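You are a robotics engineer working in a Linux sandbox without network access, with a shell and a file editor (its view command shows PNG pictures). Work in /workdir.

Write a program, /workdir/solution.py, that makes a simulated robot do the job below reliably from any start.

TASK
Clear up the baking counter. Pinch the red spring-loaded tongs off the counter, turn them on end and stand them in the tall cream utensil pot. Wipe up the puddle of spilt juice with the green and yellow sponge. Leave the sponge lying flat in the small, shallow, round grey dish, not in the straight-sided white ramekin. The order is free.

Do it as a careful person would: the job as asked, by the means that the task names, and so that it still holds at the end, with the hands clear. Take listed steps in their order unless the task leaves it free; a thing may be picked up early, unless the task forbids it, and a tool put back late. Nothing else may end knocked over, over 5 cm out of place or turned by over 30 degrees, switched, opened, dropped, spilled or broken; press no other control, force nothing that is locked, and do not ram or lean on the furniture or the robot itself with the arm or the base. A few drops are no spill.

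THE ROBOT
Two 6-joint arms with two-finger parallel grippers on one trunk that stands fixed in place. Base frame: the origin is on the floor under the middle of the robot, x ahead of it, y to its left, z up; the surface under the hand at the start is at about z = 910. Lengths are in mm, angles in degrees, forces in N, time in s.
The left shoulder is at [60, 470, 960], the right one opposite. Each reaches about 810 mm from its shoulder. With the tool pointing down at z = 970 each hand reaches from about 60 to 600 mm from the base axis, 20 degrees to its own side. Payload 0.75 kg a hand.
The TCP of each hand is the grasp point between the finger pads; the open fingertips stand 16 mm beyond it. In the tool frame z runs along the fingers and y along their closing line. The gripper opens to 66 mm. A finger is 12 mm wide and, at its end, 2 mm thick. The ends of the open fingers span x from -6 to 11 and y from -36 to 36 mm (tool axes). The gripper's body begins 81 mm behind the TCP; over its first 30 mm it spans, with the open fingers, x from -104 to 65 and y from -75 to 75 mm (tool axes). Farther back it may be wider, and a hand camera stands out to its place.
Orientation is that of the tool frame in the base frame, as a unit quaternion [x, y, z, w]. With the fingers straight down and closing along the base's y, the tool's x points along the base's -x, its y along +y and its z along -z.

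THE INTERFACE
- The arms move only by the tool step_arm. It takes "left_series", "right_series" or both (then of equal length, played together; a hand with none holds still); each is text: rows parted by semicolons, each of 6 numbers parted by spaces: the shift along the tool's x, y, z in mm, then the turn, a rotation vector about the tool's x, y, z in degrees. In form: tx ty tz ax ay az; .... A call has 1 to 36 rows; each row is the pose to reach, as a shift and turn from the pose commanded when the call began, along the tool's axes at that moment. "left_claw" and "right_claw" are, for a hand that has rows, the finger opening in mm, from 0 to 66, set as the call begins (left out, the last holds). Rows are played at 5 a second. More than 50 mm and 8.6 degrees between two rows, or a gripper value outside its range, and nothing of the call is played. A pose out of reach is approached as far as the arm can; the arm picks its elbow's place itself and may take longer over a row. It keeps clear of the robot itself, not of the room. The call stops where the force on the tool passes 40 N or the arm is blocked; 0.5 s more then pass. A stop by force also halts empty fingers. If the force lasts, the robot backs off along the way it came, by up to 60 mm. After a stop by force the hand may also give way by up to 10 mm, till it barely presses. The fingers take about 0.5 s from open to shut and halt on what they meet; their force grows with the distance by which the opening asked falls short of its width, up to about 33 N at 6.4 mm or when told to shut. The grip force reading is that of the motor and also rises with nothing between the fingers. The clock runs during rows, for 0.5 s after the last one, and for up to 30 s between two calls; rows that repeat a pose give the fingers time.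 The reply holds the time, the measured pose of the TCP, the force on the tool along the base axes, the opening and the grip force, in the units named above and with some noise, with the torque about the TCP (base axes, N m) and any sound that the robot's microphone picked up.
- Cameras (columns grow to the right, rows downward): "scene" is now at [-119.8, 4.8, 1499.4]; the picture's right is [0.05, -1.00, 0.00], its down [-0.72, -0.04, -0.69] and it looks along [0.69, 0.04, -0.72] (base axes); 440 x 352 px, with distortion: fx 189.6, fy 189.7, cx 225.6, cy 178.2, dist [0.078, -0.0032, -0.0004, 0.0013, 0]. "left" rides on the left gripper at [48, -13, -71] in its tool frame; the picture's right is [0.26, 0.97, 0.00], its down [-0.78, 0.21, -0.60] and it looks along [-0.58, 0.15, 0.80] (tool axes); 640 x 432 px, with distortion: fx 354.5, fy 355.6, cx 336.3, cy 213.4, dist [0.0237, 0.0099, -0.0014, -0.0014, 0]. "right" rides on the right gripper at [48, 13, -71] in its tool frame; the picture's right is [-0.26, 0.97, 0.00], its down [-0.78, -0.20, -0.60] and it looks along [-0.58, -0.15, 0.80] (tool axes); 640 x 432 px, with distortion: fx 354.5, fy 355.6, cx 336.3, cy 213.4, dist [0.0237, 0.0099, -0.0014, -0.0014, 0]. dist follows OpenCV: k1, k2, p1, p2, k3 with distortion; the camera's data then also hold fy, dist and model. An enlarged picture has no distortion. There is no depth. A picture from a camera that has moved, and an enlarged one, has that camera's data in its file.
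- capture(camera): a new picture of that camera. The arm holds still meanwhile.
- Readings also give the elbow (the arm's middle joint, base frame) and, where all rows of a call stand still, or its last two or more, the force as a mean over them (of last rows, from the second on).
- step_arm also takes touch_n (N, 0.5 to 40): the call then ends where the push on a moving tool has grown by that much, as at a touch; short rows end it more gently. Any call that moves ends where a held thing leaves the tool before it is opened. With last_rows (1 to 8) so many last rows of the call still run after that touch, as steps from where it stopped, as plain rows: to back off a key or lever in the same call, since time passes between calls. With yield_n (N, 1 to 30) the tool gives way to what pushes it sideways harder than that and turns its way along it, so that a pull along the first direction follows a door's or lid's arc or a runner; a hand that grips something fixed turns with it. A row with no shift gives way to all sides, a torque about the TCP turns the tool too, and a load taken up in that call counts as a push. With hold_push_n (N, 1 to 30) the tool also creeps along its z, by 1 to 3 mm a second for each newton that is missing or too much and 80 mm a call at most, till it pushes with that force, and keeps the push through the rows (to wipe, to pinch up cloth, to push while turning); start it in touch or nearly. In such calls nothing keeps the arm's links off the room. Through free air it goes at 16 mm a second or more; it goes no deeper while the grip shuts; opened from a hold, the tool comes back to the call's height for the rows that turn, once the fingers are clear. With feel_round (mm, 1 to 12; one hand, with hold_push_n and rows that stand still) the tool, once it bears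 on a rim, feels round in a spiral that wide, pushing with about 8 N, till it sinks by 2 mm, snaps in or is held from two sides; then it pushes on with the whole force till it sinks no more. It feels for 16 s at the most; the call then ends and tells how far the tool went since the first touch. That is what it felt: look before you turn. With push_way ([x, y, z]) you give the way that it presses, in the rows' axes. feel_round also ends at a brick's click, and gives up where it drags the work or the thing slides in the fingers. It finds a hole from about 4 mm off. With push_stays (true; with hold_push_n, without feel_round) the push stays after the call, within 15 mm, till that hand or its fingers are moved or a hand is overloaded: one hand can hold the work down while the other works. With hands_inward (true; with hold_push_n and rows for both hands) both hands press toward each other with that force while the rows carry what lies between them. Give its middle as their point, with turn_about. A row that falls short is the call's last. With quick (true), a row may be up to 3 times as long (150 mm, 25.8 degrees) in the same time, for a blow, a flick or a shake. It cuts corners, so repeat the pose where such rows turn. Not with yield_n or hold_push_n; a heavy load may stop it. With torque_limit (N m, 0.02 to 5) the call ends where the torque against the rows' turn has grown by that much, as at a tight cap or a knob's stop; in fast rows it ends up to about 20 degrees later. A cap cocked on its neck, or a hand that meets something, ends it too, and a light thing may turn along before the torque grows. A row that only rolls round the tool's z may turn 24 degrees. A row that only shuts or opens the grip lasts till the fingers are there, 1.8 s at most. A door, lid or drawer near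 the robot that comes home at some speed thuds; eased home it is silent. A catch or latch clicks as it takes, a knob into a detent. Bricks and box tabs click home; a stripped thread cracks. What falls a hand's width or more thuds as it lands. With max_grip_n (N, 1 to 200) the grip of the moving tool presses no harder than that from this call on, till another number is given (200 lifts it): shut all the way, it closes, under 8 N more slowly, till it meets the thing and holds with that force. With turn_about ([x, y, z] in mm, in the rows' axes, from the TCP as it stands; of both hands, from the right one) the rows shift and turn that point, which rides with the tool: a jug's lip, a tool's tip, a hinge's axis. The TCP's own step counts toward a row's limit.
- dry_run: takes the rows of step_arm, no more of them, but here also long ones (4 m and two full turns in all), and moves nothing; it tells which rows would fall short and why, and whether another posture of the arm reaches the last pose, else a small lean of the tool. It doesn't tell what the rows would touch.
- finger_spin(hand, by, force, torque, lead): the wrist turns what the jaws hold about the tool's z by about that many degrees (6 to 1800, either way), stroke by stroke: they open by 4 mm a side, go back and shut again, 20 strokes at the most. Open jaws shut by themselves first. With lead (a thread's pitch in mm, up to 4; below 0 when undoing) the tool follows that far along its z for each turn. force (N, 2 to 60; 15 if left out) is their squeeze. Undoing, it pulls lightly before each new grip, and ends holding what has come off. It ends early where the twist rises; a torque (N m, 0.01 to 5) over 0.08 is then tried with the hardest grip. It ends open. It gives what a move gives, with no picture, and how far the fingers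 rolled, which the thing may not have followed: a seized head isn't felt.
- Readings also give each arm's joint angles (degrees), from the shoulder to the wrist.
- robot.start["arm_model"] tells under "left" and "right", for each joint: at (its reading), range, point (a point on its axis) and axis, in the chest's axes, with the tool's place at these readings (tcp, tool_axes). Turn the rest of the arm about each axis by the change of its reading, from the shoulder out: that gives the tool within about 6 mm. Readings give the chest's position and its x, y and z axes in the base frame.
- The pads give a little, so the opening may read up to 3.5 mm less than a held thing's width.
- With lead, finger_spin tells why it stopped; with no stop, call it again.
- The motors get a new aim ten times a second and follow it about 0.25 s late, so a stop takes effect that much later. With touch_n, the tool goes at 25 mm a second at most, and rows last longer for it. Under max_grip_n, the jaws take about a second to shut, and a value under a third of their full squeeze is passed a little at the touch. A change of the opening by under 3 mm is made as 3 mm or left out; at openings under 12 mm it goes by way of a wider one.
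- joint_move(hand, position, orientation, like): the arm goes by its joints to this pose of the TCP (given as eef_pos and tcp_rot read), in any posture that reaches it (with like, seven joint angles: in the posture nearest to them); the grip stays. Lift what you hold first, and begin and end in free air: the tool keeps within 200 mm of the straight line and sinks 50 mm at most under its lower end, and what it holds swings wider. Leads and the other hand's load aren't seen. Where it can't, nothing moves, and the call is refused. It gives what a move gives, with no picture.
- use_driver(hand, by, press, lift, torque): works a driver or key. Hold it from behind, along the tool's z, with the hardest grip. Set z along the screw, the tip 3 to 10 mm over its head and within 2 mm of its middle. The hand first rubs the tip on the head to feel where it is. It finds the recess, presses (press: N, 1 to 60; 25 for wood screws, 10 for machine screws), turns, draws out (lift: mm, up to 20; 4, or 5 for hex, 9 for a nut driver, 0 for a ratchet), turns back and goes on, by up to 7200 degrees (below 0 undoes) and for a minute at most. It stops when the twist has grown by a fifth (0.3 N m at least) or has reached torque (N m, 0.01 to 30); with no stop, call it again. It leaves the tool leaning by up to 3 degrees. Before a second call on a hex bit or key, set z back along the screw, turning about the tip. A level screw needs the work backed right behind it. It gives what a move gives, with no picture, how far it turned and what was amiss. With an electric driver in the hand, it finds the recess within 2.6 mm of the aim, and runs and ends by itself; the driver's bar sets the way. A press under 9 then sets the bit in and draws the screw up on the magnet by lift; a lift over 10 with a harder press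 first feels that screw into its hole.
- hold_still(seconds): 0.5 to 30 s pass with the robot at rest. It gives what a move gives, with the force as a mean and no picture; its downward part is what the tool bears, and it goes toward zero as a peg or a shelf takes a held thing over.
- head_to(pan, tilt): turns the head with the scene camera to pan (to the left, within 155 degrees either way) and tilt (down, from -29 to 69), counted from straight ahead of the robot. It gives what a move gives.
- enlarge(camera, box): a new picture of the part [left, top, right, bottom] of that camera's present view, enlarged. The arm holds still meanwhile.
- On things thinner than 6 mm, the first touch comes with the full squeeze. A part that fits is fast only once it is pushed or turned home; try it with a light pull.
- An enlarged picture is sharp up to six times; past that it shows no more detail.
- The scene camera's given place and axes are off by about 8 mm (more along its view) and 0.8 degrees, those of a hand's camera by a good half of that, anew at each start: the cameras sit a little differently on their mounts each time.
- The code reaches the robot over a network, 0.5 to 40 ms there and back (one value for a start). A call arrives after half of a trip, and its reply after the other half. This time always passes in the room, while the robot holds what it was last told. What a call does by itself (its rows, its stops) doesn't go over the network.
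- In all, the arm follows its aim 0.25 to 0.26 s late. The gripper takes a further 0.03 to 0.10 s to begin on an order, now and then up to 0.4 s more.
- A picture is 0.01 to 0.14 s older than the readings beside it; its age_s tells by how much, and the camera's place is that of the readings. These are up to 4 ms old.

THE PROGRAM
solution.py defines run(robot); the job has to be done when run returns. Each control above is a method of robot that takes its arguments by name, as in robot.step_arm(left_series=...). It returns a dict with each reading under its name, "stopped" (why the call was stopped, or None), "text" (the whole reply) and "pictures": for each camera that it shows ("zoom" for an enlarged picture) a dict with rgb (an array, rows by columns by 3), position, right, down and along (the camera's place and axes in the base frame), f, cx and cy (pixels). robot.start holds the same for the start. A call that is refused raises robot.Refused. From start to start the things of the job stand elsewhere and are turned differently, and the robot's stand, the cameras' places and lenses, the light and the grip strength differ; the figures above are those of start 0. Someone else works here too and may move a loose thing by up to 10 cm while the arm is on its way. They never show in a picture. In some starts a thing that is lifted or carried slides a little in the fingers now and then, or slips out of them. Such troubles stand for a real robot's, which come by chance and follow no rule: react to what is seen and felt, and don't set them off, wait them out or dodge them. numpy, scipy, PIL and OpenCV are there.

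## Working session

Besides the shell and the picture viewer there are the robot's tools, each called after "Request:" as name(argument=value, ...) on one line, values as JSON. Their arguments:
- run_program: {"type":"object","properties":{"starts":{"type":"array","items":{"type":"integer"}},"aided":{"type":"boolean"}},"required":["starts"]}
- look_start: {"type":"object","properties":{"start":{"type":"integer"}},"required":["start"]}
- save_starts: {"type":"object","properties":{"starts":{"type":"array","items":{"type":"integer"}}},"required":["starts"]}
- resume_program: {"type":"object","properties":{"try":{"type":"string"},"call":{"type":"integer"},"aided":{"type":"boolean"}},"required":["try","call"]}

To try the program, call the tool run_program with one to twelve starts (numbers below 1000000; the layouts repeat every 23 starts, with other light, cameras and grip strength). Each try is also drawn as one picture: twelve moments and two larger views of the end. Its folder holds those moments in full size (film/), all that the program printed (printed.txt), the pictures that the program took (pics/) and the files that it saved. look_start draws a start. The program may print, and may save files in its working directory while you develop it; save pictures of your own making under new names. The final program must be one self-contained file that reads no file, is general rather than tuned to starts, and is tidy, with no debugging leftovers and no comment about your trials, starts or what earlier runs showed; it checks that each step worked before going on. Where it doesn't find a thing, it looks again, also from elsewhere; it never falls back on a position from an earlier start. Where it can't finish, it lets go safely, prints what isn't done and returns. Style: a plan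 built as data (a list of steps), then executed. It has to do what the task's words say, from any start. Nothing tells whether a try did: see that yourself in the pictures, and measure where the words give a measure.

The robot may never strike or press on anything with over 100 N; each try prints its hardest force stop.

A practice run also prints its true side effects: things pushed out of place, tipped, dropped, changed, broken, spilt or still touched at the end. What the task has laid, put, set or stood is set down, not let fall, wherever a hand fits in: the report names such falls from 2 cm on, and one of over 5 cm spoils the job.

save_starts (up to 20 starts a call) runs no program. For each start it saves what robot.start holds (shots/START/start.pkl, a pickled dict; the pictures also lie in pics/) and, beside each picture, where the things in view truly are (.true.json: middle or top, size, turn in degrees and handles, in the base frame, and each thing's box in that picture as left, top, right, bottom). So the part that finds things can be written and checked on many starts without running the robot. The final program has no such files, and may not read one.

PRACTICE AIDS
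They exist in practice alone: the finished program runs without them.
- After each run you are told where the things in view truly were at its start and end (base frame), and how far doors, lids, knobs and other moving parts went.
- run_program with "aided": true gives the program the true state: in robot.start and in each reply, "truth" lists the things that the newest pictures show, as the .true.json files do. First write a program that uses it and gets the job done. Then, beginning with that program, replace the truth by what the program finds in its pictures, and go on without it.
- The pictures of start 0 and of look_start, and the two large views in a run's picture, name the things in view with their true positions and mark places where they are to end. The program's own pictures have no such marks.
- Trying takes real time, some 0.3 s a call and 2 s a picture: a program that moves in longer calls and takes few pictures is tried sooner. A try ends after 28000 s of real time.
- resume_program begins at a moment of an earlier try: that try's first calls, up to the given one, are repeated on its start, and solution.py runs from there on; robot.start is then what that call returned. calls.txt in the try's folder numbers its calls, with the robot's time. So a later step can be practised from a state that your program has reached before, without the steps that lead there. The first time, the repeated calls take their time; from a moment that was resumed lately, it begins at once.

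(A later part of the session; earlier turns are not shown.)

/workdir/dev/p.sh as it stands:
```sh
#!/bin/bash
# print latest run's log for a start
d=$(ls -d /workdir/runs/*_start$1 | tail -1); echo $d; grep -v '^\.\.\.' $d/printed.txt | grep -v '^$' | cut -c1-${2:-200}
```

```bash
            found = finder(view)
            if found is not None:
                break
        if found is None:
            raise Trouble(f"the {name} is nowhere to be seen")
        return found

    def find(self, thing, first=None):
        """Finds a thing anew. Tells how far any of it is from where it was last seen."""
        before = self.places.get(thing)
        near = None if before is None else carry(before, thing.body.mean(0))
        place = self.seek(thing.name, self.sponge_in if thing is SPONGE else thing.find, near, first)
        if thing is SPONGE and before is not None and place[:3, 0] @ before[:3, 0] < 0:
            place = place @ turn(Z, 180)
        self.places[thing] = place
        moved = np.inf if before is None else length(carry(place, thing.body) - carry(before, thing.body)).max()
        note("find", thing.name, place[:3, 3], round(heading_of(place), 1), "moved", round(moved, 1))
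        return moved

    def sponge_in(self, view):
        """The sponge lies on the dish where it would be too near it to lie on the counter."""
        if DISH in self.places:
            place = find_sponge(view, DISH_HIGH)
            if place is not None and length(place[:2, 3] - self.places[DISH][:2, 3]) < 30:
                return place
        return find_sponge(view)

    def posts(self, but):
        """Upright posts that cover all that stands on the counter."""
        posts = [self.clutter]
        for thing, place in self.places.items():
            if thing is TONGS and self.stood:
                posts.append([[*self.places[POT][:2, 3], 80, TONGS_LONG + 25]])
            elif thing not in but and not self.holder(thing):
                tops = carry(place, thing.posts[:, [0, 1, 3]])
                posts.append(np.c_[tops[:, :2], thing.posts[:, 2], np.maximum(tops[:, 2] - COUNTER, thing.posts[:, 3])])
        return np.vstack(posts)

    def cost(self, hand, poses, touched=()):
        """How ill these poses suit a hand: for its joints, and for coming near what it is not to touch."""
        cost = strain(hand.leeway(poses))
        if cost < UNREACHABLE:
            body = gaps(poses, BODY_BALLS, np.vstack([self.posts(()), COUNTER_POST]))
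            cost += min(crowding(np.minimum(body, gaps(poses, hand.front_balls(), self.posts(touched)))), 500)
        return cost

    def travel(self, hand, goal):
        """Takes a hand to a pose on a short way that is clear of everything."""
        def way(option):
            up, over, bow = option
            first, last = raised(hand.pose, up), raised(goal, over)
            sweep = hand.sweep(first, last)
            arch = np.sin(np.linspace(0, np.pi, len(sweep) + 1)[1:])
            return first, [shift(*np.multiply(bow, share)) @ pose for pose, share in zip(sweep, arch)]

        def cost(option):
            first, sweep = way(option)
            low = crowding(gaps(sweep, hand.front_balls(), COUNTER_POST))
            return self.cost(hand, [first] * bool(option[0]) + sweep) + low + (sum(option[:2]) + length(option[2])) / 12

        best = cheapest(product((0, 40, 90), (0, 40), BOWS), cost, f"take the {hand.side} hand there")
        note("travel", best)
        first, sweep = way(best)
        hand.move(first, *sweep, goal)

    def back_off(self, hand, distance=70):
        """Draws the fingers back along their length, as far as the arm allows."""
        way = line(hand.pose, hand.pose @ shift(z=-distance), 10)
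        way = way[:int(np.cumprod(hand.leeway(way) > 0).sum())]
        if way:
            hand.move(way[-1], speed=60)

    def park(self, hand):
        if length(hand.pose[:3, 3] - hand.rest[:3, 3]) > 40:
            self.travel(hand, hand.rest)

    def approach(self, thing, plan):
        """Brings a hand down over a thing, looking on the way. The plan gives the hand and its way in the thing's frame."""
        self.find(thing)
        for _ in range(4):
            hand, way = plan(self)
            self.park(self.left if hand is self.right else self.right)
            self.travel(hand, self.places[thing] @ way[0])
            if self.find(thing, hand.look(self.counter)) < 25:
                hand.settle(self.places[thing] @ way[1])
                if self.find(thing, hand.look(self.counter)) < 8:
                    return hand, way[2:]
                self.back_off(hand, 40)
        raise Trouble(f"the {thing.name} does not stay where it is seen")

    def recover(self):
        """After a mishap the empty hands open and get out of the way."""
        for hand in self.hands:
            if not hand.load:
                if not hand.is_open:
                    hand.release()
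                if hand.pose[2, 3] < COUNTER + 80 or length(hand.pose[:2, 3] - self.places.get(POT, np.eye(4))[:2, 3]) < 60:
                    self.back_off(hand)
                self.park(hand)

    def put_back(self):
        """Sets down what the hands hold where they took it up."""
        for hand in self.hands:
            if hand.load:
                self.travel(hand, raised(hand.took_at, 40))
                hand.move(hand.took_at, speed=40, touching=True)
                hand.release()
        self.recover()


def survey(job):
    job.robot.head_to(pan=0, tilt=48)
    job.head = View(job.robot.capture(camera="scene")["pictures"]["scene"])
    view = job.panorama()
    view.balance(grid(np.arange(300, 550, 10), np.arange(-400, 400, 10), [COUNTER])[:, :, 0])
    job.head.white = view.white
    job.counter = CounterMap(view)
    rest = view.without(np.zeros_like(view.seen))
    for thing in (POT, DISH, SPONGE, TONGS):
        place = thing.find(view)
        if place is not None:
            job.places[thing] = place
            rest.hide(carry(place, thing.body), 8)
    juice = find_juice(view)
    if juice is not None:
        rest.hide(on_the_counter(juice)[0], 8)
    job.clutter = job.counter.clutter(rest)
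    job.juice = juice
    note("survey", {t.name: np.r_[p[:2, 3], heading_of(p)] for t, p in job.places.items()}, juice.mean(0), len(job.clutter))


def on_the_counter(points):
    return np.c_[points, np.full(len(points), COUNTER)][None]


# ---------------------------------------------------------------- the sponge

SQUEEZED = 38.0

# The sponge is as wide as the open jaws. So one finger goes down beside it first and nudges it into line, and the
# other then comes down past its far edge: (gap at the first finger, its depth under the sponge's top, roll of the hand).
STRADDLE = ((5, -55, 14), (5, -12, 14), (5, 9, 14), (-4, 9, 14), (-8, 8, 3), (-10, 12, 0), (-10, 22, 0))


def fingertips_at(height, flip, lean):
    """The tool pointing down over a frame's origin and closing along its y, leaning toward its -x."""
    return shift(z=height) @ turn(Y, -lean) @ turn(Z, flip) @ DOWN @ shift(x=-TIP_X, z=-TIP_Z)


def straddle(flip, lean, side):
    edge = shift(y=side * OPEN / 2, z=SPONGE_HIGH)
    return [shift(y=side * gap, z=-depth) @ edge @ turn(X, -side * roll) @ inverse(edge)
            @ fingertips_at(SPONGE_HIGH, flip, lean) for gap, depth, roll in STRADDLE]


def topple(flip, lean, side):
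    """The way to push the sponge over from its side, in its frame."""
    return [inverse(ON_SIDE) @ shift(y=side * across) @ fingertips_at(SPONGE_WIDE + above, flip, lean)
            for across, above in ((0, 50), (0, 15), (0, -9), (20, -9), (55, -2), (55, 40))]


def plan_sponge(job):
    place = job.places[SPONGE]
    way = straddle if place[2, 2] > 0.5 else topple

    def cost(option):
        poses = [place @ pose for pose in way(*option)]
        camera_below = poses[-1][2, 0] < -0.1
        return job.cost(job.right, poses, (SPONGE, DISH)[:1 + (place[2, 3] > COUNTER + 20)]) + abs(option[1]) / 2 + 8 * camera_below

    best = cheapest(product((0, 180), range(-40, 41, 5), (-1, 1)), cost, "reach the sponge")
    note("sponge plan", best)
    return job.right, way(*best)


def pick_up_sponge(job):
    hand, way = job.approach(SPONGE, plan_sponge)
    place = job.places[SPONGE]
    hand.settle(place @ way[0], speed=40)
    for pose in way[1:]:
        hand.move(place @ pose, speed=40, touching=True)
    if place[2, 2] < 0.5:
        raise Trouble("the sponge stood on its side")
    hand.grasp(SPONGE, shift(y=-way[-1][1, 3]) @ way[-1], SQUEEZED)
    hand.grip = raised(hand.grip, hand.pose[2, 3] - (place @ way[-1])[2, 3])
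    hand.move(raised(hand.pose, 25), speed=60)


def lap(job, patch, heading):
    """Frames of the sponge at the corners of a lap that takes it over a patch, and by how much neighbours cut the lap."""
    axes = turn(Z, heading)[:2, :2]
    local = patch @ axes
    middle = on_counter([*axes @ (local.max(0) + local.min(0)) / 2, heading])
    reach = np.maximum(np.ptp(local, axis=0) / 2 + 16 - [SPONGE_LONG / 2, SQUEEZED / 2], [5, 22])
    balls, posts = np.c_[SPONGE.posts[:, :2], np.zeros(6), SPONGE.posts[:, 2]], job.posts(())
    corners, cut = [], 0
    for corner in ((-1, -1), (-1, 1), (1, 1), (1, -1)):
        shares = np.linspace(1, 0.4, 7)
        frames = [middle @ shift(*reach * corner * share) for share in shares]
        best = np.argmax(np.minimum(gaps(frames, balls, posts), 6) + shares)
        corners.append(frames[best])
        cut += 1 - shares[best]
    return corners, cut


def wipe_up_juice(job):
    hand = job.holder(SPONGE)
    if job.juice is None:
        job.juice = job.seek("juice", find_juice)
    points = on_the_counter(job.juice)

    def cost(heading):
        corners, cut = lap(job, job.juice, heading)
        turned = abs((heading - heading_of(hand.load_place) + 180) % 360 - 180)
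        return job.cost(hand, [corner @ hand.grip for corner in corners]) + 60 * cut + turned / 6

    press, before = 4, None
    for _ in range(6):
        for thing in (POT, DISH):
            job.find(thing, job.zoom(job.places[thing][:3, 3], 420) if thing in job.places else None)
        if before is None or job.cost(hand, corners + [aside]) > planned + 30:
            heading = cheapest(range(0, 360, 15), cost, "wipe there")
            corners = [corner @ hand.grip for corner in lap(job, job.juice, heading)[0]]
            middle = on_counter([*job.juice.mean(0), heading]) @ hand.grip
            aside = cheapest([shift(x, y, 40) @ middle for x, y in ((100, 0), (80, -80), (0, -130))],
                             lambda pose: job.cost(hand, [pose]), "get off the juice")
            planned = job.cost(hand, corners + [aside])
            note("wipe heading", heading)
        job.travel(hand, raised(corners[0], 25))
        for corner in corners * 2 + corners[:1]:
            hand.move(raised(corner, -press), speed=80, touching=True)
        hand.move(raised(hand.pose, 25), speed=80)
        job.travel(hand, aside)
        view = job.zoom(points[0].mean(0), 260)
        shown = view.shows(points)
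        if shown.mean() < 0.8:
            raise Trouble("the wiped place is hidden")
        tint = view.sample(cv2.GaussianBlur(view.tones[1], (0, 0), 4), points)
        wet = np.mean(view.sample(cv2.GaussianBlur(view.juicy, (0, 0), 1.5), points)[shown] > 0.5)
        note("wiped: wet", round(wet, 3), "paler", None if before is None else np.percentile((before - tint)[shown], [5, 50, 95]) * 100)
        if wet < 0.02 and before is not None and np.percentile((before - tint)[shown], 90) < 0.03:
            job.wiped = True
            return
        press, before = min(press + 3 * (wet >= 0.02), 10), tint
    raise Trouble("juice is left on the counter")


def lay_sponge_in_dish(job):
    hand = job.holder(SPONGE)

    def over_dish(heading, height):
        return job.places[DISH] @ turn(Z, heading) @ shift(z=DISH_HIGH + height) @ hand.grip

    def cost(heading):
        turned = abs((heading - heading_of(hand.load_place) + 180) % 360 - 180)
        return job.cost(hand, [over_dish(heading, 0), over_dish(heading, 0) @ shift(z=-70)], (DISH,)) + turned / 6

    job.find(DISH)
    for _ in range(4):
        heading = cheapest(range(0, 360, 15), cost, "reach the dish")
        job.travel(hand, over_dish(heading, 25))
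        view = job.zoom(raised(job.places[DISH], DISH_HIGH)[:3, 3], 340)
        hand.grip = inverse(held_sponge(view, hand.load_place)) @ hand.pose
        if job.find(DISH, view) < 12:
            break
    else:
        raise Trouble("the dish does not stay where it is seen")
    hand.settle(over_dish(heading, 12), within=3)
    hand.move(over_dish(heading, -3), speed=30, touching=True)
    job.places[SPONGE] = hand.load_place
    hand.release()
    job.back_off(hand)
    job.find(SPONGE, hand.look(job.counter))
    job.laid = sponge_lies_in_dish(job)
    if not job.laid:
        raise Trouble("the sponge does not lie flat in the dish")
    job.park(hand)


def sponge_lies_in_dish(job):
    place = inverse(job.places[DISH]) @ job.places[SPONGE]
    note("sponge in dish", place[:3, 3])
    return length(place[:2, 3]) < 18 and place[2, 2] > 0.5


# ---------------------------------------------------------------- the tongs

PINCH = 98.0
HOVER = POT_HIGH + 35


def pinch(flip, lean):
    """The tool's pose in the frame of the tongs."""
    return shift(x=PINCH) @ fingertips_at(15, flip, lean) @ shift(z=10.5)


def on_end(pot, azimuth, tilt):
    """The frame of the tongs on end in the pot, with their tips on its floor."""
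    depth = (POT_HIGH - POT_FLOOR) / 2
    return (pot @ turn(Z, azimuth) @ shift(z=POT_FLOOR + depth) @ turn(Y, 90 + tilt)
            @ shift(depth / np.cos(np.radians(tilt)) - TONGS_LONG, 0, -TONGS_HIGH / 2))


def plan_standing(job, hand, grip, tilts=(0, -7, 7, -14, 14)):
    """The cost and the (azimuth, tilt) of the best way into the pot; the head should see the tongs from their side."""
    pot = job.places[POT]
    sight = np.arctan2(*(pot[:2, 3] - job.head.eye[:2])[::-1])

    def cost(option):
        poses = [on_end(pot, *option) @ shift(x=-rise) @ grip for rise in (0, 80, HOVER)]
        cost = strain(hand.leeway(poses + [poses[0] @ shift(z=-70)]))
        if cost < UNREACHABLE:
            cost += crowding(gaps(poses, BODY_BALLS, job.posts((TONGS,))))
        return cost + 2 * abs(option[1]) + 30 * np.cos(np.radians(option[0]) - sight) ** 2

    return min((cost(option), option) for option in product(range(60, 301, 15), tilts))


def plan_tongs(job):
    def way(flip, lean):
        return [pinch(flip, lean) @ shift(z=-back) for back in (100, 45, 0)]

    def cost(option):
        hand, flip, lean = option
        poses = [job.places[TONGS] @ pose for pose in way(flip, lean)]
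        cost = job.cost(hand, poses + [raised(poses[-1], 40)], (TONGS,)) + (lean - 15) ** 2 / 20 + flip / 5
        return cost if cost >= UNREACHABLE else cost + plan_standing(job, hand, pinch(flip, lean), (0, -10, 10))[0]

    hand, flip, lean = cheapest(product(job.hands, (0, 180), (-20, -10, 0, 8, 15, 22)), cost, "reach the tongs")
    note("tongs plan", hand.side, flip, lean)
    return hand, way(flip, lean)


def pinch_tongs(job):
    job.turned = False
    job.find(POT)
    hand, way = job.approach(TONGS, plan_tongs)
    hand.settle(job.places[TONGS] @ way[0], speed=50)
    hand.grasp(TONGS, way[0], 4)
    hand.move(raised(hand.pose, 40), speed=60)


def turn_tongs_on_end(job):
    """Holds them on end over the pot, looking again till both are seen where they should be."""
    hand = job.holder(TONGS)
    for _ in range(5):
        cost, stance = plan_standing(job, hand, hand.grip)
        note("standing", round(cost, 1), stance)
        if cost >= UNREACHABLE:
            raise Trouble("there is no way to reach into the pot")
        job.travel(hand, on_end(job.places[POT], *stance) @ shift(x=-HOVER) @ hand.grip)
        view = job.zoom(raised(job.places[POT], 230)[:3, 3], 520)
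        job.find(POT, view)
        place = held_tongs(view, hand.load_place, hand.grip[0, 3])
        if place is None:
            raise Trouble("the tongs are not to be seen in the hand")
        hand.grip = inverse(place) @ hand.pose
        job.places[TONGS] = on_end(job.places[POT], *stance)
        miss = offset(place, job.places[TONGS] @ shift(x=-HOVER))
        if length(miss[:3]) < 20 and length(miss[3:]) < 8:
            job.turned = True
            return
    raise Trouble("the tongs do not come to hang over the pot")


def stand_tongs_in_pot(job):
    hand, seat = job.holder(TONGS), job.places[TONGS]
    job.turned = False
    hand.settle(seat @ shift(x=15 - HOVER) @ hand.grip, within=4)
    for rise in (130, 115, 80, 50, 34, 22, 14, 8, 2, -4, -10, -16):
        goal = seat @ shift(x=-rise) @ hand.grip
        if gaps(goal, FINGER_BALLS, job.posts((TONGS,))[-4:]).min() < 2:
            break
        hand.move(goal, speed=60, touching=True)
        held_back = offset(hand.pose, goal)[:3] @ seat[:3, 0]
        note("lower", rise, round(held_back, 1))
        if held_back > 7:
            break
    if rise > 60:
        hand.move(seat @ shift(x=-HOVER) @ hand.grip, speed=60)
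        raise Trouble("the tongs do not go into the pot")
    hand.move(raised(hand.pose, 1), touching=True)
    hand.release(26, 38, 52)
    job.stood = True
    job.back_off(hand, 100)
    job.stood = tongs_stand_in(job.zoom(raised(job.places[POT], 160)[:3, 3], 400), job.places[POT])
    if not job.stood:
        raise Trouble("the tongs do not stand in the pot")


def clear_hands_and_check(job):
    for hand in job.hands:
        job.park(hand)
    if job.laid:
        view = job.zoom(raised(job.places[DISH], DISH_HIGH)[:3, 3], 340)
        job.find(DISH, view)
        job.find(SPONGE, view)
        job.laid = sponge_lies_in_dish(job)
    if job.stood:
        view = job.zoom(raised(job.places[POT], 140)[:3, 3], 440)
        job.find(POT, view)
        job.stood = tongs_stand_in(view, job.places[POT])
    job.checked = True


# ---------------------------------------------------------------- the plan

@dataclass(frozen=True)
class Step:
    """A step is taken while it is not done. With its last try spent, the other steps with its thing go as well."""
    words: str
    act: Callable
    done: Callable
    tries: int
    thing: Thing = None


PLAN = [
    Step("look over the counter", survey, lambda job: job.counter, 2),
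    Step("pick up the sponge", pick_up_sponge, lambda job: job.laid or job.holder(SPONGE), 8, SPONGE),
    Step("wipe up the juice", wipe_up_juice, lambda job: job.wiped or job.laid, 5),
    Step("lay the sponge in the dish", lay_sponge_in_dish, lambda job: job.laid, 6, SPONGE),
    Step("pinch the tongs", pinch_tongs, lambda job: job.stood or job.holder(TONGS), 6, TONGS),
    Step("turn the tongs on end", turn_tongs_on_end, lambda job: job.stood or job.turned, 7, TONGS),
    Step("stand the tongs in the pot", stand_tongs_in_pot, lambda job: job.stood, 4, TONGS),
    Step("clear the hands and check the work", clear_hands_and_check, lambda job: job.checked, 4),
]


def run(robot):
    job, tries, dropped = Job(robot), Counter(), set()

    def attempt(words, act):
        try:
            act(job)
        except (Trouble, robot.Refused) as trouble:
            print(f"Could not {words}: {trouble}.")
            return False
        return True

    while step := next((step for step in PLAN if step not in dropped and not step.done(job)), None):
        note("=====", step.words)
        job.checked = False
        tries[step] += 1
        if tries[step] > step.tries:
            dropped |= {other for other in PLAN if other is step or step.thing and other.thing is step.thing}
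            if step.thing:
                attempt("let go safely", Job.put_back)
        elif not attempt(step.words, step.act):
            attempt("get clear", Job.recover)
    undone = [words for words, done in (("wipe up the juice", job.wiped), ("lay the sponge in the dish", job.laid),
                                        ("stand the tongs in the pot", job.stood)) if not done]
    print("Not done: " + "; ".join(undone) + "." if undone else "The counter is cleared.")
E
cat > dev/build.sh <<'E'
#!/bin/bash
cd /workdir
if [ "$1" = final ]; then cat src/a_head.py src/b_vision.py src/c_arm.py src/d_job.py | grep -v '^ *note(' > solution.py
else cat src/a_head.py src/b_vision.py src/c_arm.py src/d_job.py src/z_dev.py > solution.py; fi
python3 -m py_compile solution.py
E
sed -i 's/"\." \* 1500/"." * 1000/' src/z_dev.py; bash dev/build.sh
```

```text
(no output)
```

Request:
run_program(starts=[1], aided=true)

```text
start 1: the program ran to its end; ended at 178 s after 153 calls; force stops 0; side effects: none; picture: runs/014_start1/film.png
truly, at the start (base frame, mm): tongs middle [293.0, 231.0, 925.0], turned -125.0 degrees; utensil pot middle [421.0, 14.0, 975.0], turned 68.0 degrees; sponge middle [450.0, -120.0, 926.0]; soap dish middle [450.0, -262.0, 926.0], turned -106.0 degrees; egg steamer lid middle [426.0, -630.0, 1024.0], turned to -0.0 degrees (shut 0.0, open 95.0); egg steamer switch middle [327.0, -618.0, 937.0], turned to 0.0 degrees (shut 0.0, open 16.0); egg steamer middle [431.0, -630.0, 949.0], turned -90.0 degrees; orange half middle [575.0, -425.0, 931.0], turned -90.0 degrees; stand mixer beater middle [660.0, 450.0, 1041.0], turned to 0.0 degrees (shut 0.0, open 180.0); mixer bowl middle [660.0, 432.0, 1026.0], turned -90.0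 degrees; orange half middle [595.0, -345.0, 931.0], turned -90.0 degrees; flat plate middle [605.0, -390.0, 912.0], turned -90.0 degrees; juice glass middle [630.0, -560.0, 953.0], turned -90.0 degrees; orange half middle [650.0, -400.0, 931.0], turned -90.0 degrees; egg middle [568.0, -212.0, 934.0], turned -176.0 degrees; stand mixer head middle [741.0, 450.0, 1196.0], turned to -0.0 degrees (shut 0.0, open 50.0)
truly, at the end (base frame, mm): tongs middle [401.0, 47.0, 1049.0], turned -80.0 degrees; utensil pot middle [421.0, 14.0, 975.0], turned 68.0 degrees; sponge middle [486.0, -119.0, 926.0]; soap dish middle [450.0, -262.0, 926.0], turned -106.0 degrees; egg steamer lid middle [426.0, -630.0, 1024.0], turned to -0.0 degrees (shut 0.0, open 95.0); egg steamer switch middle [327.0, -618.0, 937.0], turned to 0.0 degrees (shut 0.0, open 16.0); egg steamer middle [431.0, -630.0, 949.0], turned -90.0 degrees; orange half middle [575.0, -425.0, 931.0], turned -90.0 degrees; orange half middle [595.0, -345.0, 931.0], turned -90.0 degrees; stand mixer beater middle [660.0, 450.0, 1041.0], turned to 0.0 degrees (shut 0.0, open 180.0); flat plate middle [605.0, -390.0, 912.0], turned -90.0 degrees; egg middle [568.0, -212.0, 934.0], turned -176.0 degrees; mixer bowl middle [660.0, 432.0, 1026.0], turned -90.0 degrees; orange half middle [650.0, -400.0, 931.0], turned -90.0 degrees; egg middle [567.0, -155.0, 934.0], turned 147.0 degrees; egg dish middle [585.0, -181.0, 921.0], turned -90.0 degrees
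truly, parts that move: egg steamer lid turns from 0 (shut) to 95 (open) degrees: -0 at the start, -0 to -0 on the way, -0 at the end; egg steamer switch turns from 0 (shut) to 16 (open) degrees: 0 at the start, 0 to 0 on the way, 0 at the end; stand mixer beater turns from 0 (shut) to 180 (open) degrees: 0 at the start, 0 to 0 on the way, 0 at the end; stand mixer head turns from 0 (shut) to 50 (open) degrees: -0 at the start, -0 to -0 on the way, -0 at the end; kitchen scale tare button slides from 0 (shut) to 2 (open) mm: -0 at the start, -0 to -0 on the way, -0 at the end; scone ring drawer slides from 0 (shut) to 359 (open) mm: 0 at the start, 0 to 0 on the way, 0 at the end; utensil drawer slides from 0 (shut) to 359 (open) mm: 0 at the start, 0 to 0 on the way, 0 at the end

   left [ 1.7 -1.4  0.3 -0.3  0.3  0.2]
lower -4 -0.3
play 143 left 2 -> [ 409.2   31.4 1089.4] lag [-1.8 -0.6 -7.8] f [9.0, -4.9, 9.8] w 12.1 24.8 
   left [ 0.4 -1.6 -5.6  1.3  0.2 -0.5]
lower -10 5.6
play 144 left 2 -> [ 409.1   31.3 1089.4] lag [-1.  -2.2 -8.7] f [-7.1, 4.0, 5.3] w 11.7 24.2 
   left [  0.5  -1.5 -11.6   1.2   0.1  -0.5]
lower -16 11.6
play 145 left 2 -> [ 409.    31.1 1089.4] lag [-0.2 -2.2 -6.2] f [-1.6, 3.5, 6.5] w 11.7 23.8 
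   left [ 0.1  0.2  1.  -0.1  0.   0.3]
play 146 left 3 -> [ 409.    30.6 1087.2] lag [-0.2 -1.7 -4. ] f [-1.3, 1.5, 5.7] w 26.5 3.1 
play 147 left 3 -> [ 409.1   30.5 1086.4] lag [-0.3 -1.6 -3.2] f [-1.8, 1.0, 3.6] w 38.2 2.1 
play 148 left 3 -> [ 408.9   30.4 1083.7] lag [-0.1 -1.5 -0.5] f [-2.9, 2.3, 2.8] w 52.3 0.2 
play 149 left 3 -> [ 409.    30.4 1083.4] lag [-0.2 -1.5 -0.2] f [-2.4, 2.4, 3.3] w 65.9 0.1 
play 150 left 11 -> [ 407.9  132.8 1107.9] lag [-4.7  2.9 10.4] f [15.2, -8.1, 0.7] w 65.9 0.0 
   left [ 0.8 -4.8 -2.7 -0.1  0.4 -0.6]
   #151 truth tongs [401.0, 47.0, 1049.0] -80.0 101 None [914.0, 1184.0]
   tongs in pot [-40.   20.   -0.5   0. ] 1.0
===== clear the hands and check the work
   cheapest take the left hand there 4.2
travel (0, 0, (0, 0, 0))
play 152 left 22 -> [ 274.2  401.5 1141.9] lag [-1.  -0.2  5.6] f [1.6, -0.8, -7.9] w 65.9 0.0 
   left [ 5.8 -2.  -1.9  0.7  0.1  1. ]
find pot [409.6   5.9 910. ] 0.0 moved 0.1
   tongs in pot [-40.   16.    0.5   0.4] 1.0
Not done: lay the sponge in the dish.



........................................................................................................................................................................................................................................................................................................................................................................................................................................................................................................................................................................................................................................................................................................................................................................................................................................................................................................................................................................................................................................
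```

```bash
cd /workdir && dev/p.sh 1 170 | grep -v '^play\|   left\|cheapest'
```

```text
/workdir/runs/014_start1
===== look over the counter
   #2 truth tongs [293.0, 231.0, 925.0] -125.0 8 None [905.0, 946.0]
   #2 truth utensil pot [421.0, 14.0, 975.0] 68.0 0 None [910.0, 1040.0]
   #2 truth sponge [450.0, -120.0, 926.0] None None 942.0 None
   #2 truth soap dish [450.0, -262.0, 926.0] -106.0 0 None [910.0, 942.0]
   sponge fit [ 436.4 -127.8   88.5] 0.88
   sponge fit [ 419.5 -126.    88.7] 0.79
survey {'pot': array([410. ,   5.7,   0. ]), 'dish': array([ 433.8, -268.3,    0. ]), 'sponge': array([ 436.4, -127.8,   88.5]), 'tongs': array([ 351.2,  339. , -126. ])}
===== pick up the sponge
   sponge fit [ 406.4 -120.6   88.4] 0.97
   sponge fit [ 389.4 -118.4   89.2] 0.71
   sponge fit [ 437.1 -127.7   88.7] 1.0
   sponge fit [ 420.  -125.7   88.9] 0.83
find sponge [ 437.1 -127.7  910. ] 88.7 moved 0.9
sponge plan (180, 5, 1)
travel (0, 0, (0, 0, 0))
travel (0, 0, (0, 0, 0))
mount [-0.7  7.7  3.9] 0.51
look right error [-10.8 -12.9  -0.2   0.5   2.3  -3.8] at [ 416.  -145.  1019.8]
   sponge fit [ 457.  -128.3   -0.7] 0.69
   sponge fit [431.8 -96.9  89. ] 0.86
   sponge fit [ 437.4 -126.9   89. ] 1.0
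   sponge fit [ 426.  -112.5   89.4] 0.64
find sponge [ 437.4 -126.9  910. ] 89.0 moved 1.1
mount [-0.4  7.7  3.9] 0.5
look right error [-11.1 -13.3  -0.3   0.4   2.3  -3.8] at [ 427.  -131.3  977.4]
   sponge fit [ 444.9 -102.7   89. ] 0.69
   sponge fit [432.8 -82.6  89.4] 0.67
   sponge fit [ 437.4 -126.5   89. ] 1.0
   sponge fit [ 437.2 -104.1   62.1] 0.21
find sponge [ 437.4 -126.5  910. ] 89.0 moved 0.4
===== wipe up the juice
   #20 truth sponge [464.0, -119.0, 946.0] None None 964.0 None
find pot [410.    5.6 910. ] 0.0 moved 0.1
find dish [ 433.9 -268.4  910. ] 0.0 moved 0.1
wipe heading 90
travel (0, 0, (0, 0, 0))
travel (0, 0, (0, 0, 0))
   #34 truth sponge [434.0, -135.0, 960.0] None None 978.0 None
wiped: wet 0.0 paler None
find pot [410.1   5.6 910. ] 0.0 moved 0.1
find dish [ 433.9 -268.4  910. ] 0.0 moved 0.0
travel (0, 0, (0, 0, 0))
travel (0, 0, (0, 0, 0))
   #49 truth sponge [432.0, -132.0, 960.0] None None 978.0 None
wiped: wet 0.0 paler [1.  1.5 2.3]
===== lay the sponge in the dish
find dish [ 433.9 -268.4  910. ] 0.0 moved 0.0
travel (0, 40, (0, 0, 0))
   #52 truth sponge [445.0, -260.0, 975.0] None None 993.0 None
   held sponge [-11.    4.9  -1.7] 0.81
travel (0, 0, (0, 0, 0))
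   #59 truth sponge [444.0, -260.0, 975.0] None None 993.0 None
mount [ 0.6 -1.  -3.3] 0.6
look left error [ 0.2 -7.1 -0.9  4.4 -3.6 -0. ] at [ 320.5  353.1 1130.2]
travel (0, 0, (0, 0, 0))
   #61 truth sponge [444.0, -261.0, 974.0] None None 992.0 None
mount [ 0.6 -1.  -3.3] 0.62
look left error [ -3.9 -12.8  -4.    2.8  -4.6   0.6] at [ 316.3  152.9 1124.9]
travel (0, 0, (0, 0, 0))
Could not lay the sponge in the dish: the dish is nowhere to be seen.
===== lay the sponge in the dish
   #63 truth sponge [444.0, -261.0, 973.0] None None 991.0 None
travel (0, 0, (0, 0, 0))
look left error [-0.1 -7.  -1.3  4.7 -3.3  0.1] at [ 318.3  366.7 1134.7]
travel (0, 0, (0, 0, 0))
   #71 truth sponge [444.0, -261.0, 972.0] None None 991.0 None
look left error [ -3.7 -13.   -4.    2.8  -4.6   0.6] at [ 319.1  149.3 1123.2]
travel (0, 0, (0, 0, 0))
Could not lay the sponge in the dish: the dish is nowhere to be seen.
===== lay the sponge in the dish
   #73 truth sponge [444.0, -261.0, 972.0] None None 990.0 None
travel (0, 0, (0, 0, 0))
look left error [-0.1 -6.8 -1.5  4.6 -3.3 -0. ] at [ 324.1  363.5 1131.1]
travel (0, 0, (0, 0, 0))
   #81 truth sponge [444.0, -261.0, 971.0] None None 990.0 None
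look left error [ -3.7 -13.2  -3.9   2.8  -4.5   0.7] at [ 318.1  153.4 1127.5]
travel (0, 0, (0, 0, 0))
Could not lay the sponge in the dish: the dish is nowhere to be seen.
===== lay the sponge in the dish
   #83 truth sponge [444.0, -261.0, 971.0] None None 989.0 None
travel (0, 0, (0, 0, 0))
look left error [-0.1 -6.4 -1.2  4.7 -3.3  0. ] at [ 320.2  364.9 1132.4]
travel (0, 0, (0, 0, 0))
look left error [ -3.7 -12.9  -3.8   2.9  -4.6   0.7] at [ 321.2  152.8 1126.2]
travel (0, 0, (0, 0, 0))
Could not lay the sponge in the dish: the dish is nowhere to be seen.
===== lay the sponge in the dish
travel (0, 0, (0, 0, 0))
look left error [-0.  -6.9 -1.4  4.7 -3.2  0.1] at [ 322.4  366.8 1133.1]
travel (0, 0, (0, 0, 0))
   #101 truth sponge [444.0, -261.0, 970.0] None None 989.0 None
look left error [ -3.6 -13.   -4.1   2.8  -4.5   0.6] at [ 316.7  153.5 1124.6]
travel (0, 0, (0, 0, 0))
Could not lay the sponge in the dish: the dish is nowhere to be seen.
===== lay the sponge in the dish
travel (0, 0, (0, 0, 0))
look left error [ 0.  -7.  -1.3  4.7 -3.3  0.1] at [ 323.1  365.6 1136. ]
travel (0, 0, (0, 0, 0))
look left error [ -3.6 -12.8  -4.2   2.8  -4.7   0.6] at [ 316.3  151.7 1125.9]
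travel (0, 0, (0, 0, 0))
Could not lay the sponge in the dish: the dish is nowhere to be seen.
===== lay the sponge in the dish
travel (40, 0, (0, 0, 0))
travel (0, 0, (0, 0, 0))
===== pinch the tongs
   #118 truth sponge [486.0, -119.0, 926.0] None None 942.0 None
find pot [410.1   5.5 910. ] 0.0 moved 0.1
find tongs [351.  337.7 910. ] -126.2 moved 1.3
tongs plan left 0 15
travel (0, 0, (0, 0, 0))
look left error [-2.5 -4.4 -5.2  3.6 -2.1 -1.2] at [ 308.4  287.8 1031. ]
find tongs [349.1 335.8 910. ] -126.0 moved 2.8
look left error [-3.5 -4.1 -5.3  3.1 -2.  -2. ] at [298.  265.2 976.6]
find tongs [351.1 336.2 910. ] -126.3 moved 2.2
===== turn the tongs on end
standing 0.0 (90, 0)
travel (40, 0, (0, 0, 50))
   #129 truth tongs [416.0, -2.0, 1206.0] 16.0 88 None [1070.0, 1343.0]
find pot [409.8   5.8 910. ] 0.0 moved 0.4
   held tongs [ 15. -17.   2.] 0.89
standing 0.0 (90, 0)
travel (0, 0, (0, 0, 0))
   #131 truth tongs [421.0, 14.0, 1212.0] 6.0 90 None [1076.0, 1348.0]
find pot [409.6   5.8 910. ] 0.0 moved 0.2
   held tongs [0. 0. 0.] 0.89
===== stand the tongs in the pot
lower 130 -0.5
lower 115 -1.4
lower 80 -4.3
lower 50 -4.3
lower 34 -3.3
lower 22 -3.3
lower 14 -2.8
lower 8 2.1
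lower 2 -1.8
lower -4 -0.3
lower -10 5.6
lower -16 11.6
   #151 truth tongs [401.0, 47.0, 1049.0] -80.0 101 None [914.0, 1184.0]
   tongs in pot [-40.   20.   -0.5   0. ] 1.0
===== clear the hands and check the work
travel (0, 0, (0, 0, 0))
find pot [409.6   5.9 910. ] 0.0 moved 0.1
   tongs in pot [-40.   16.    0.5   0.4] 1.0
Not done: lay the sponge in the dish.
```

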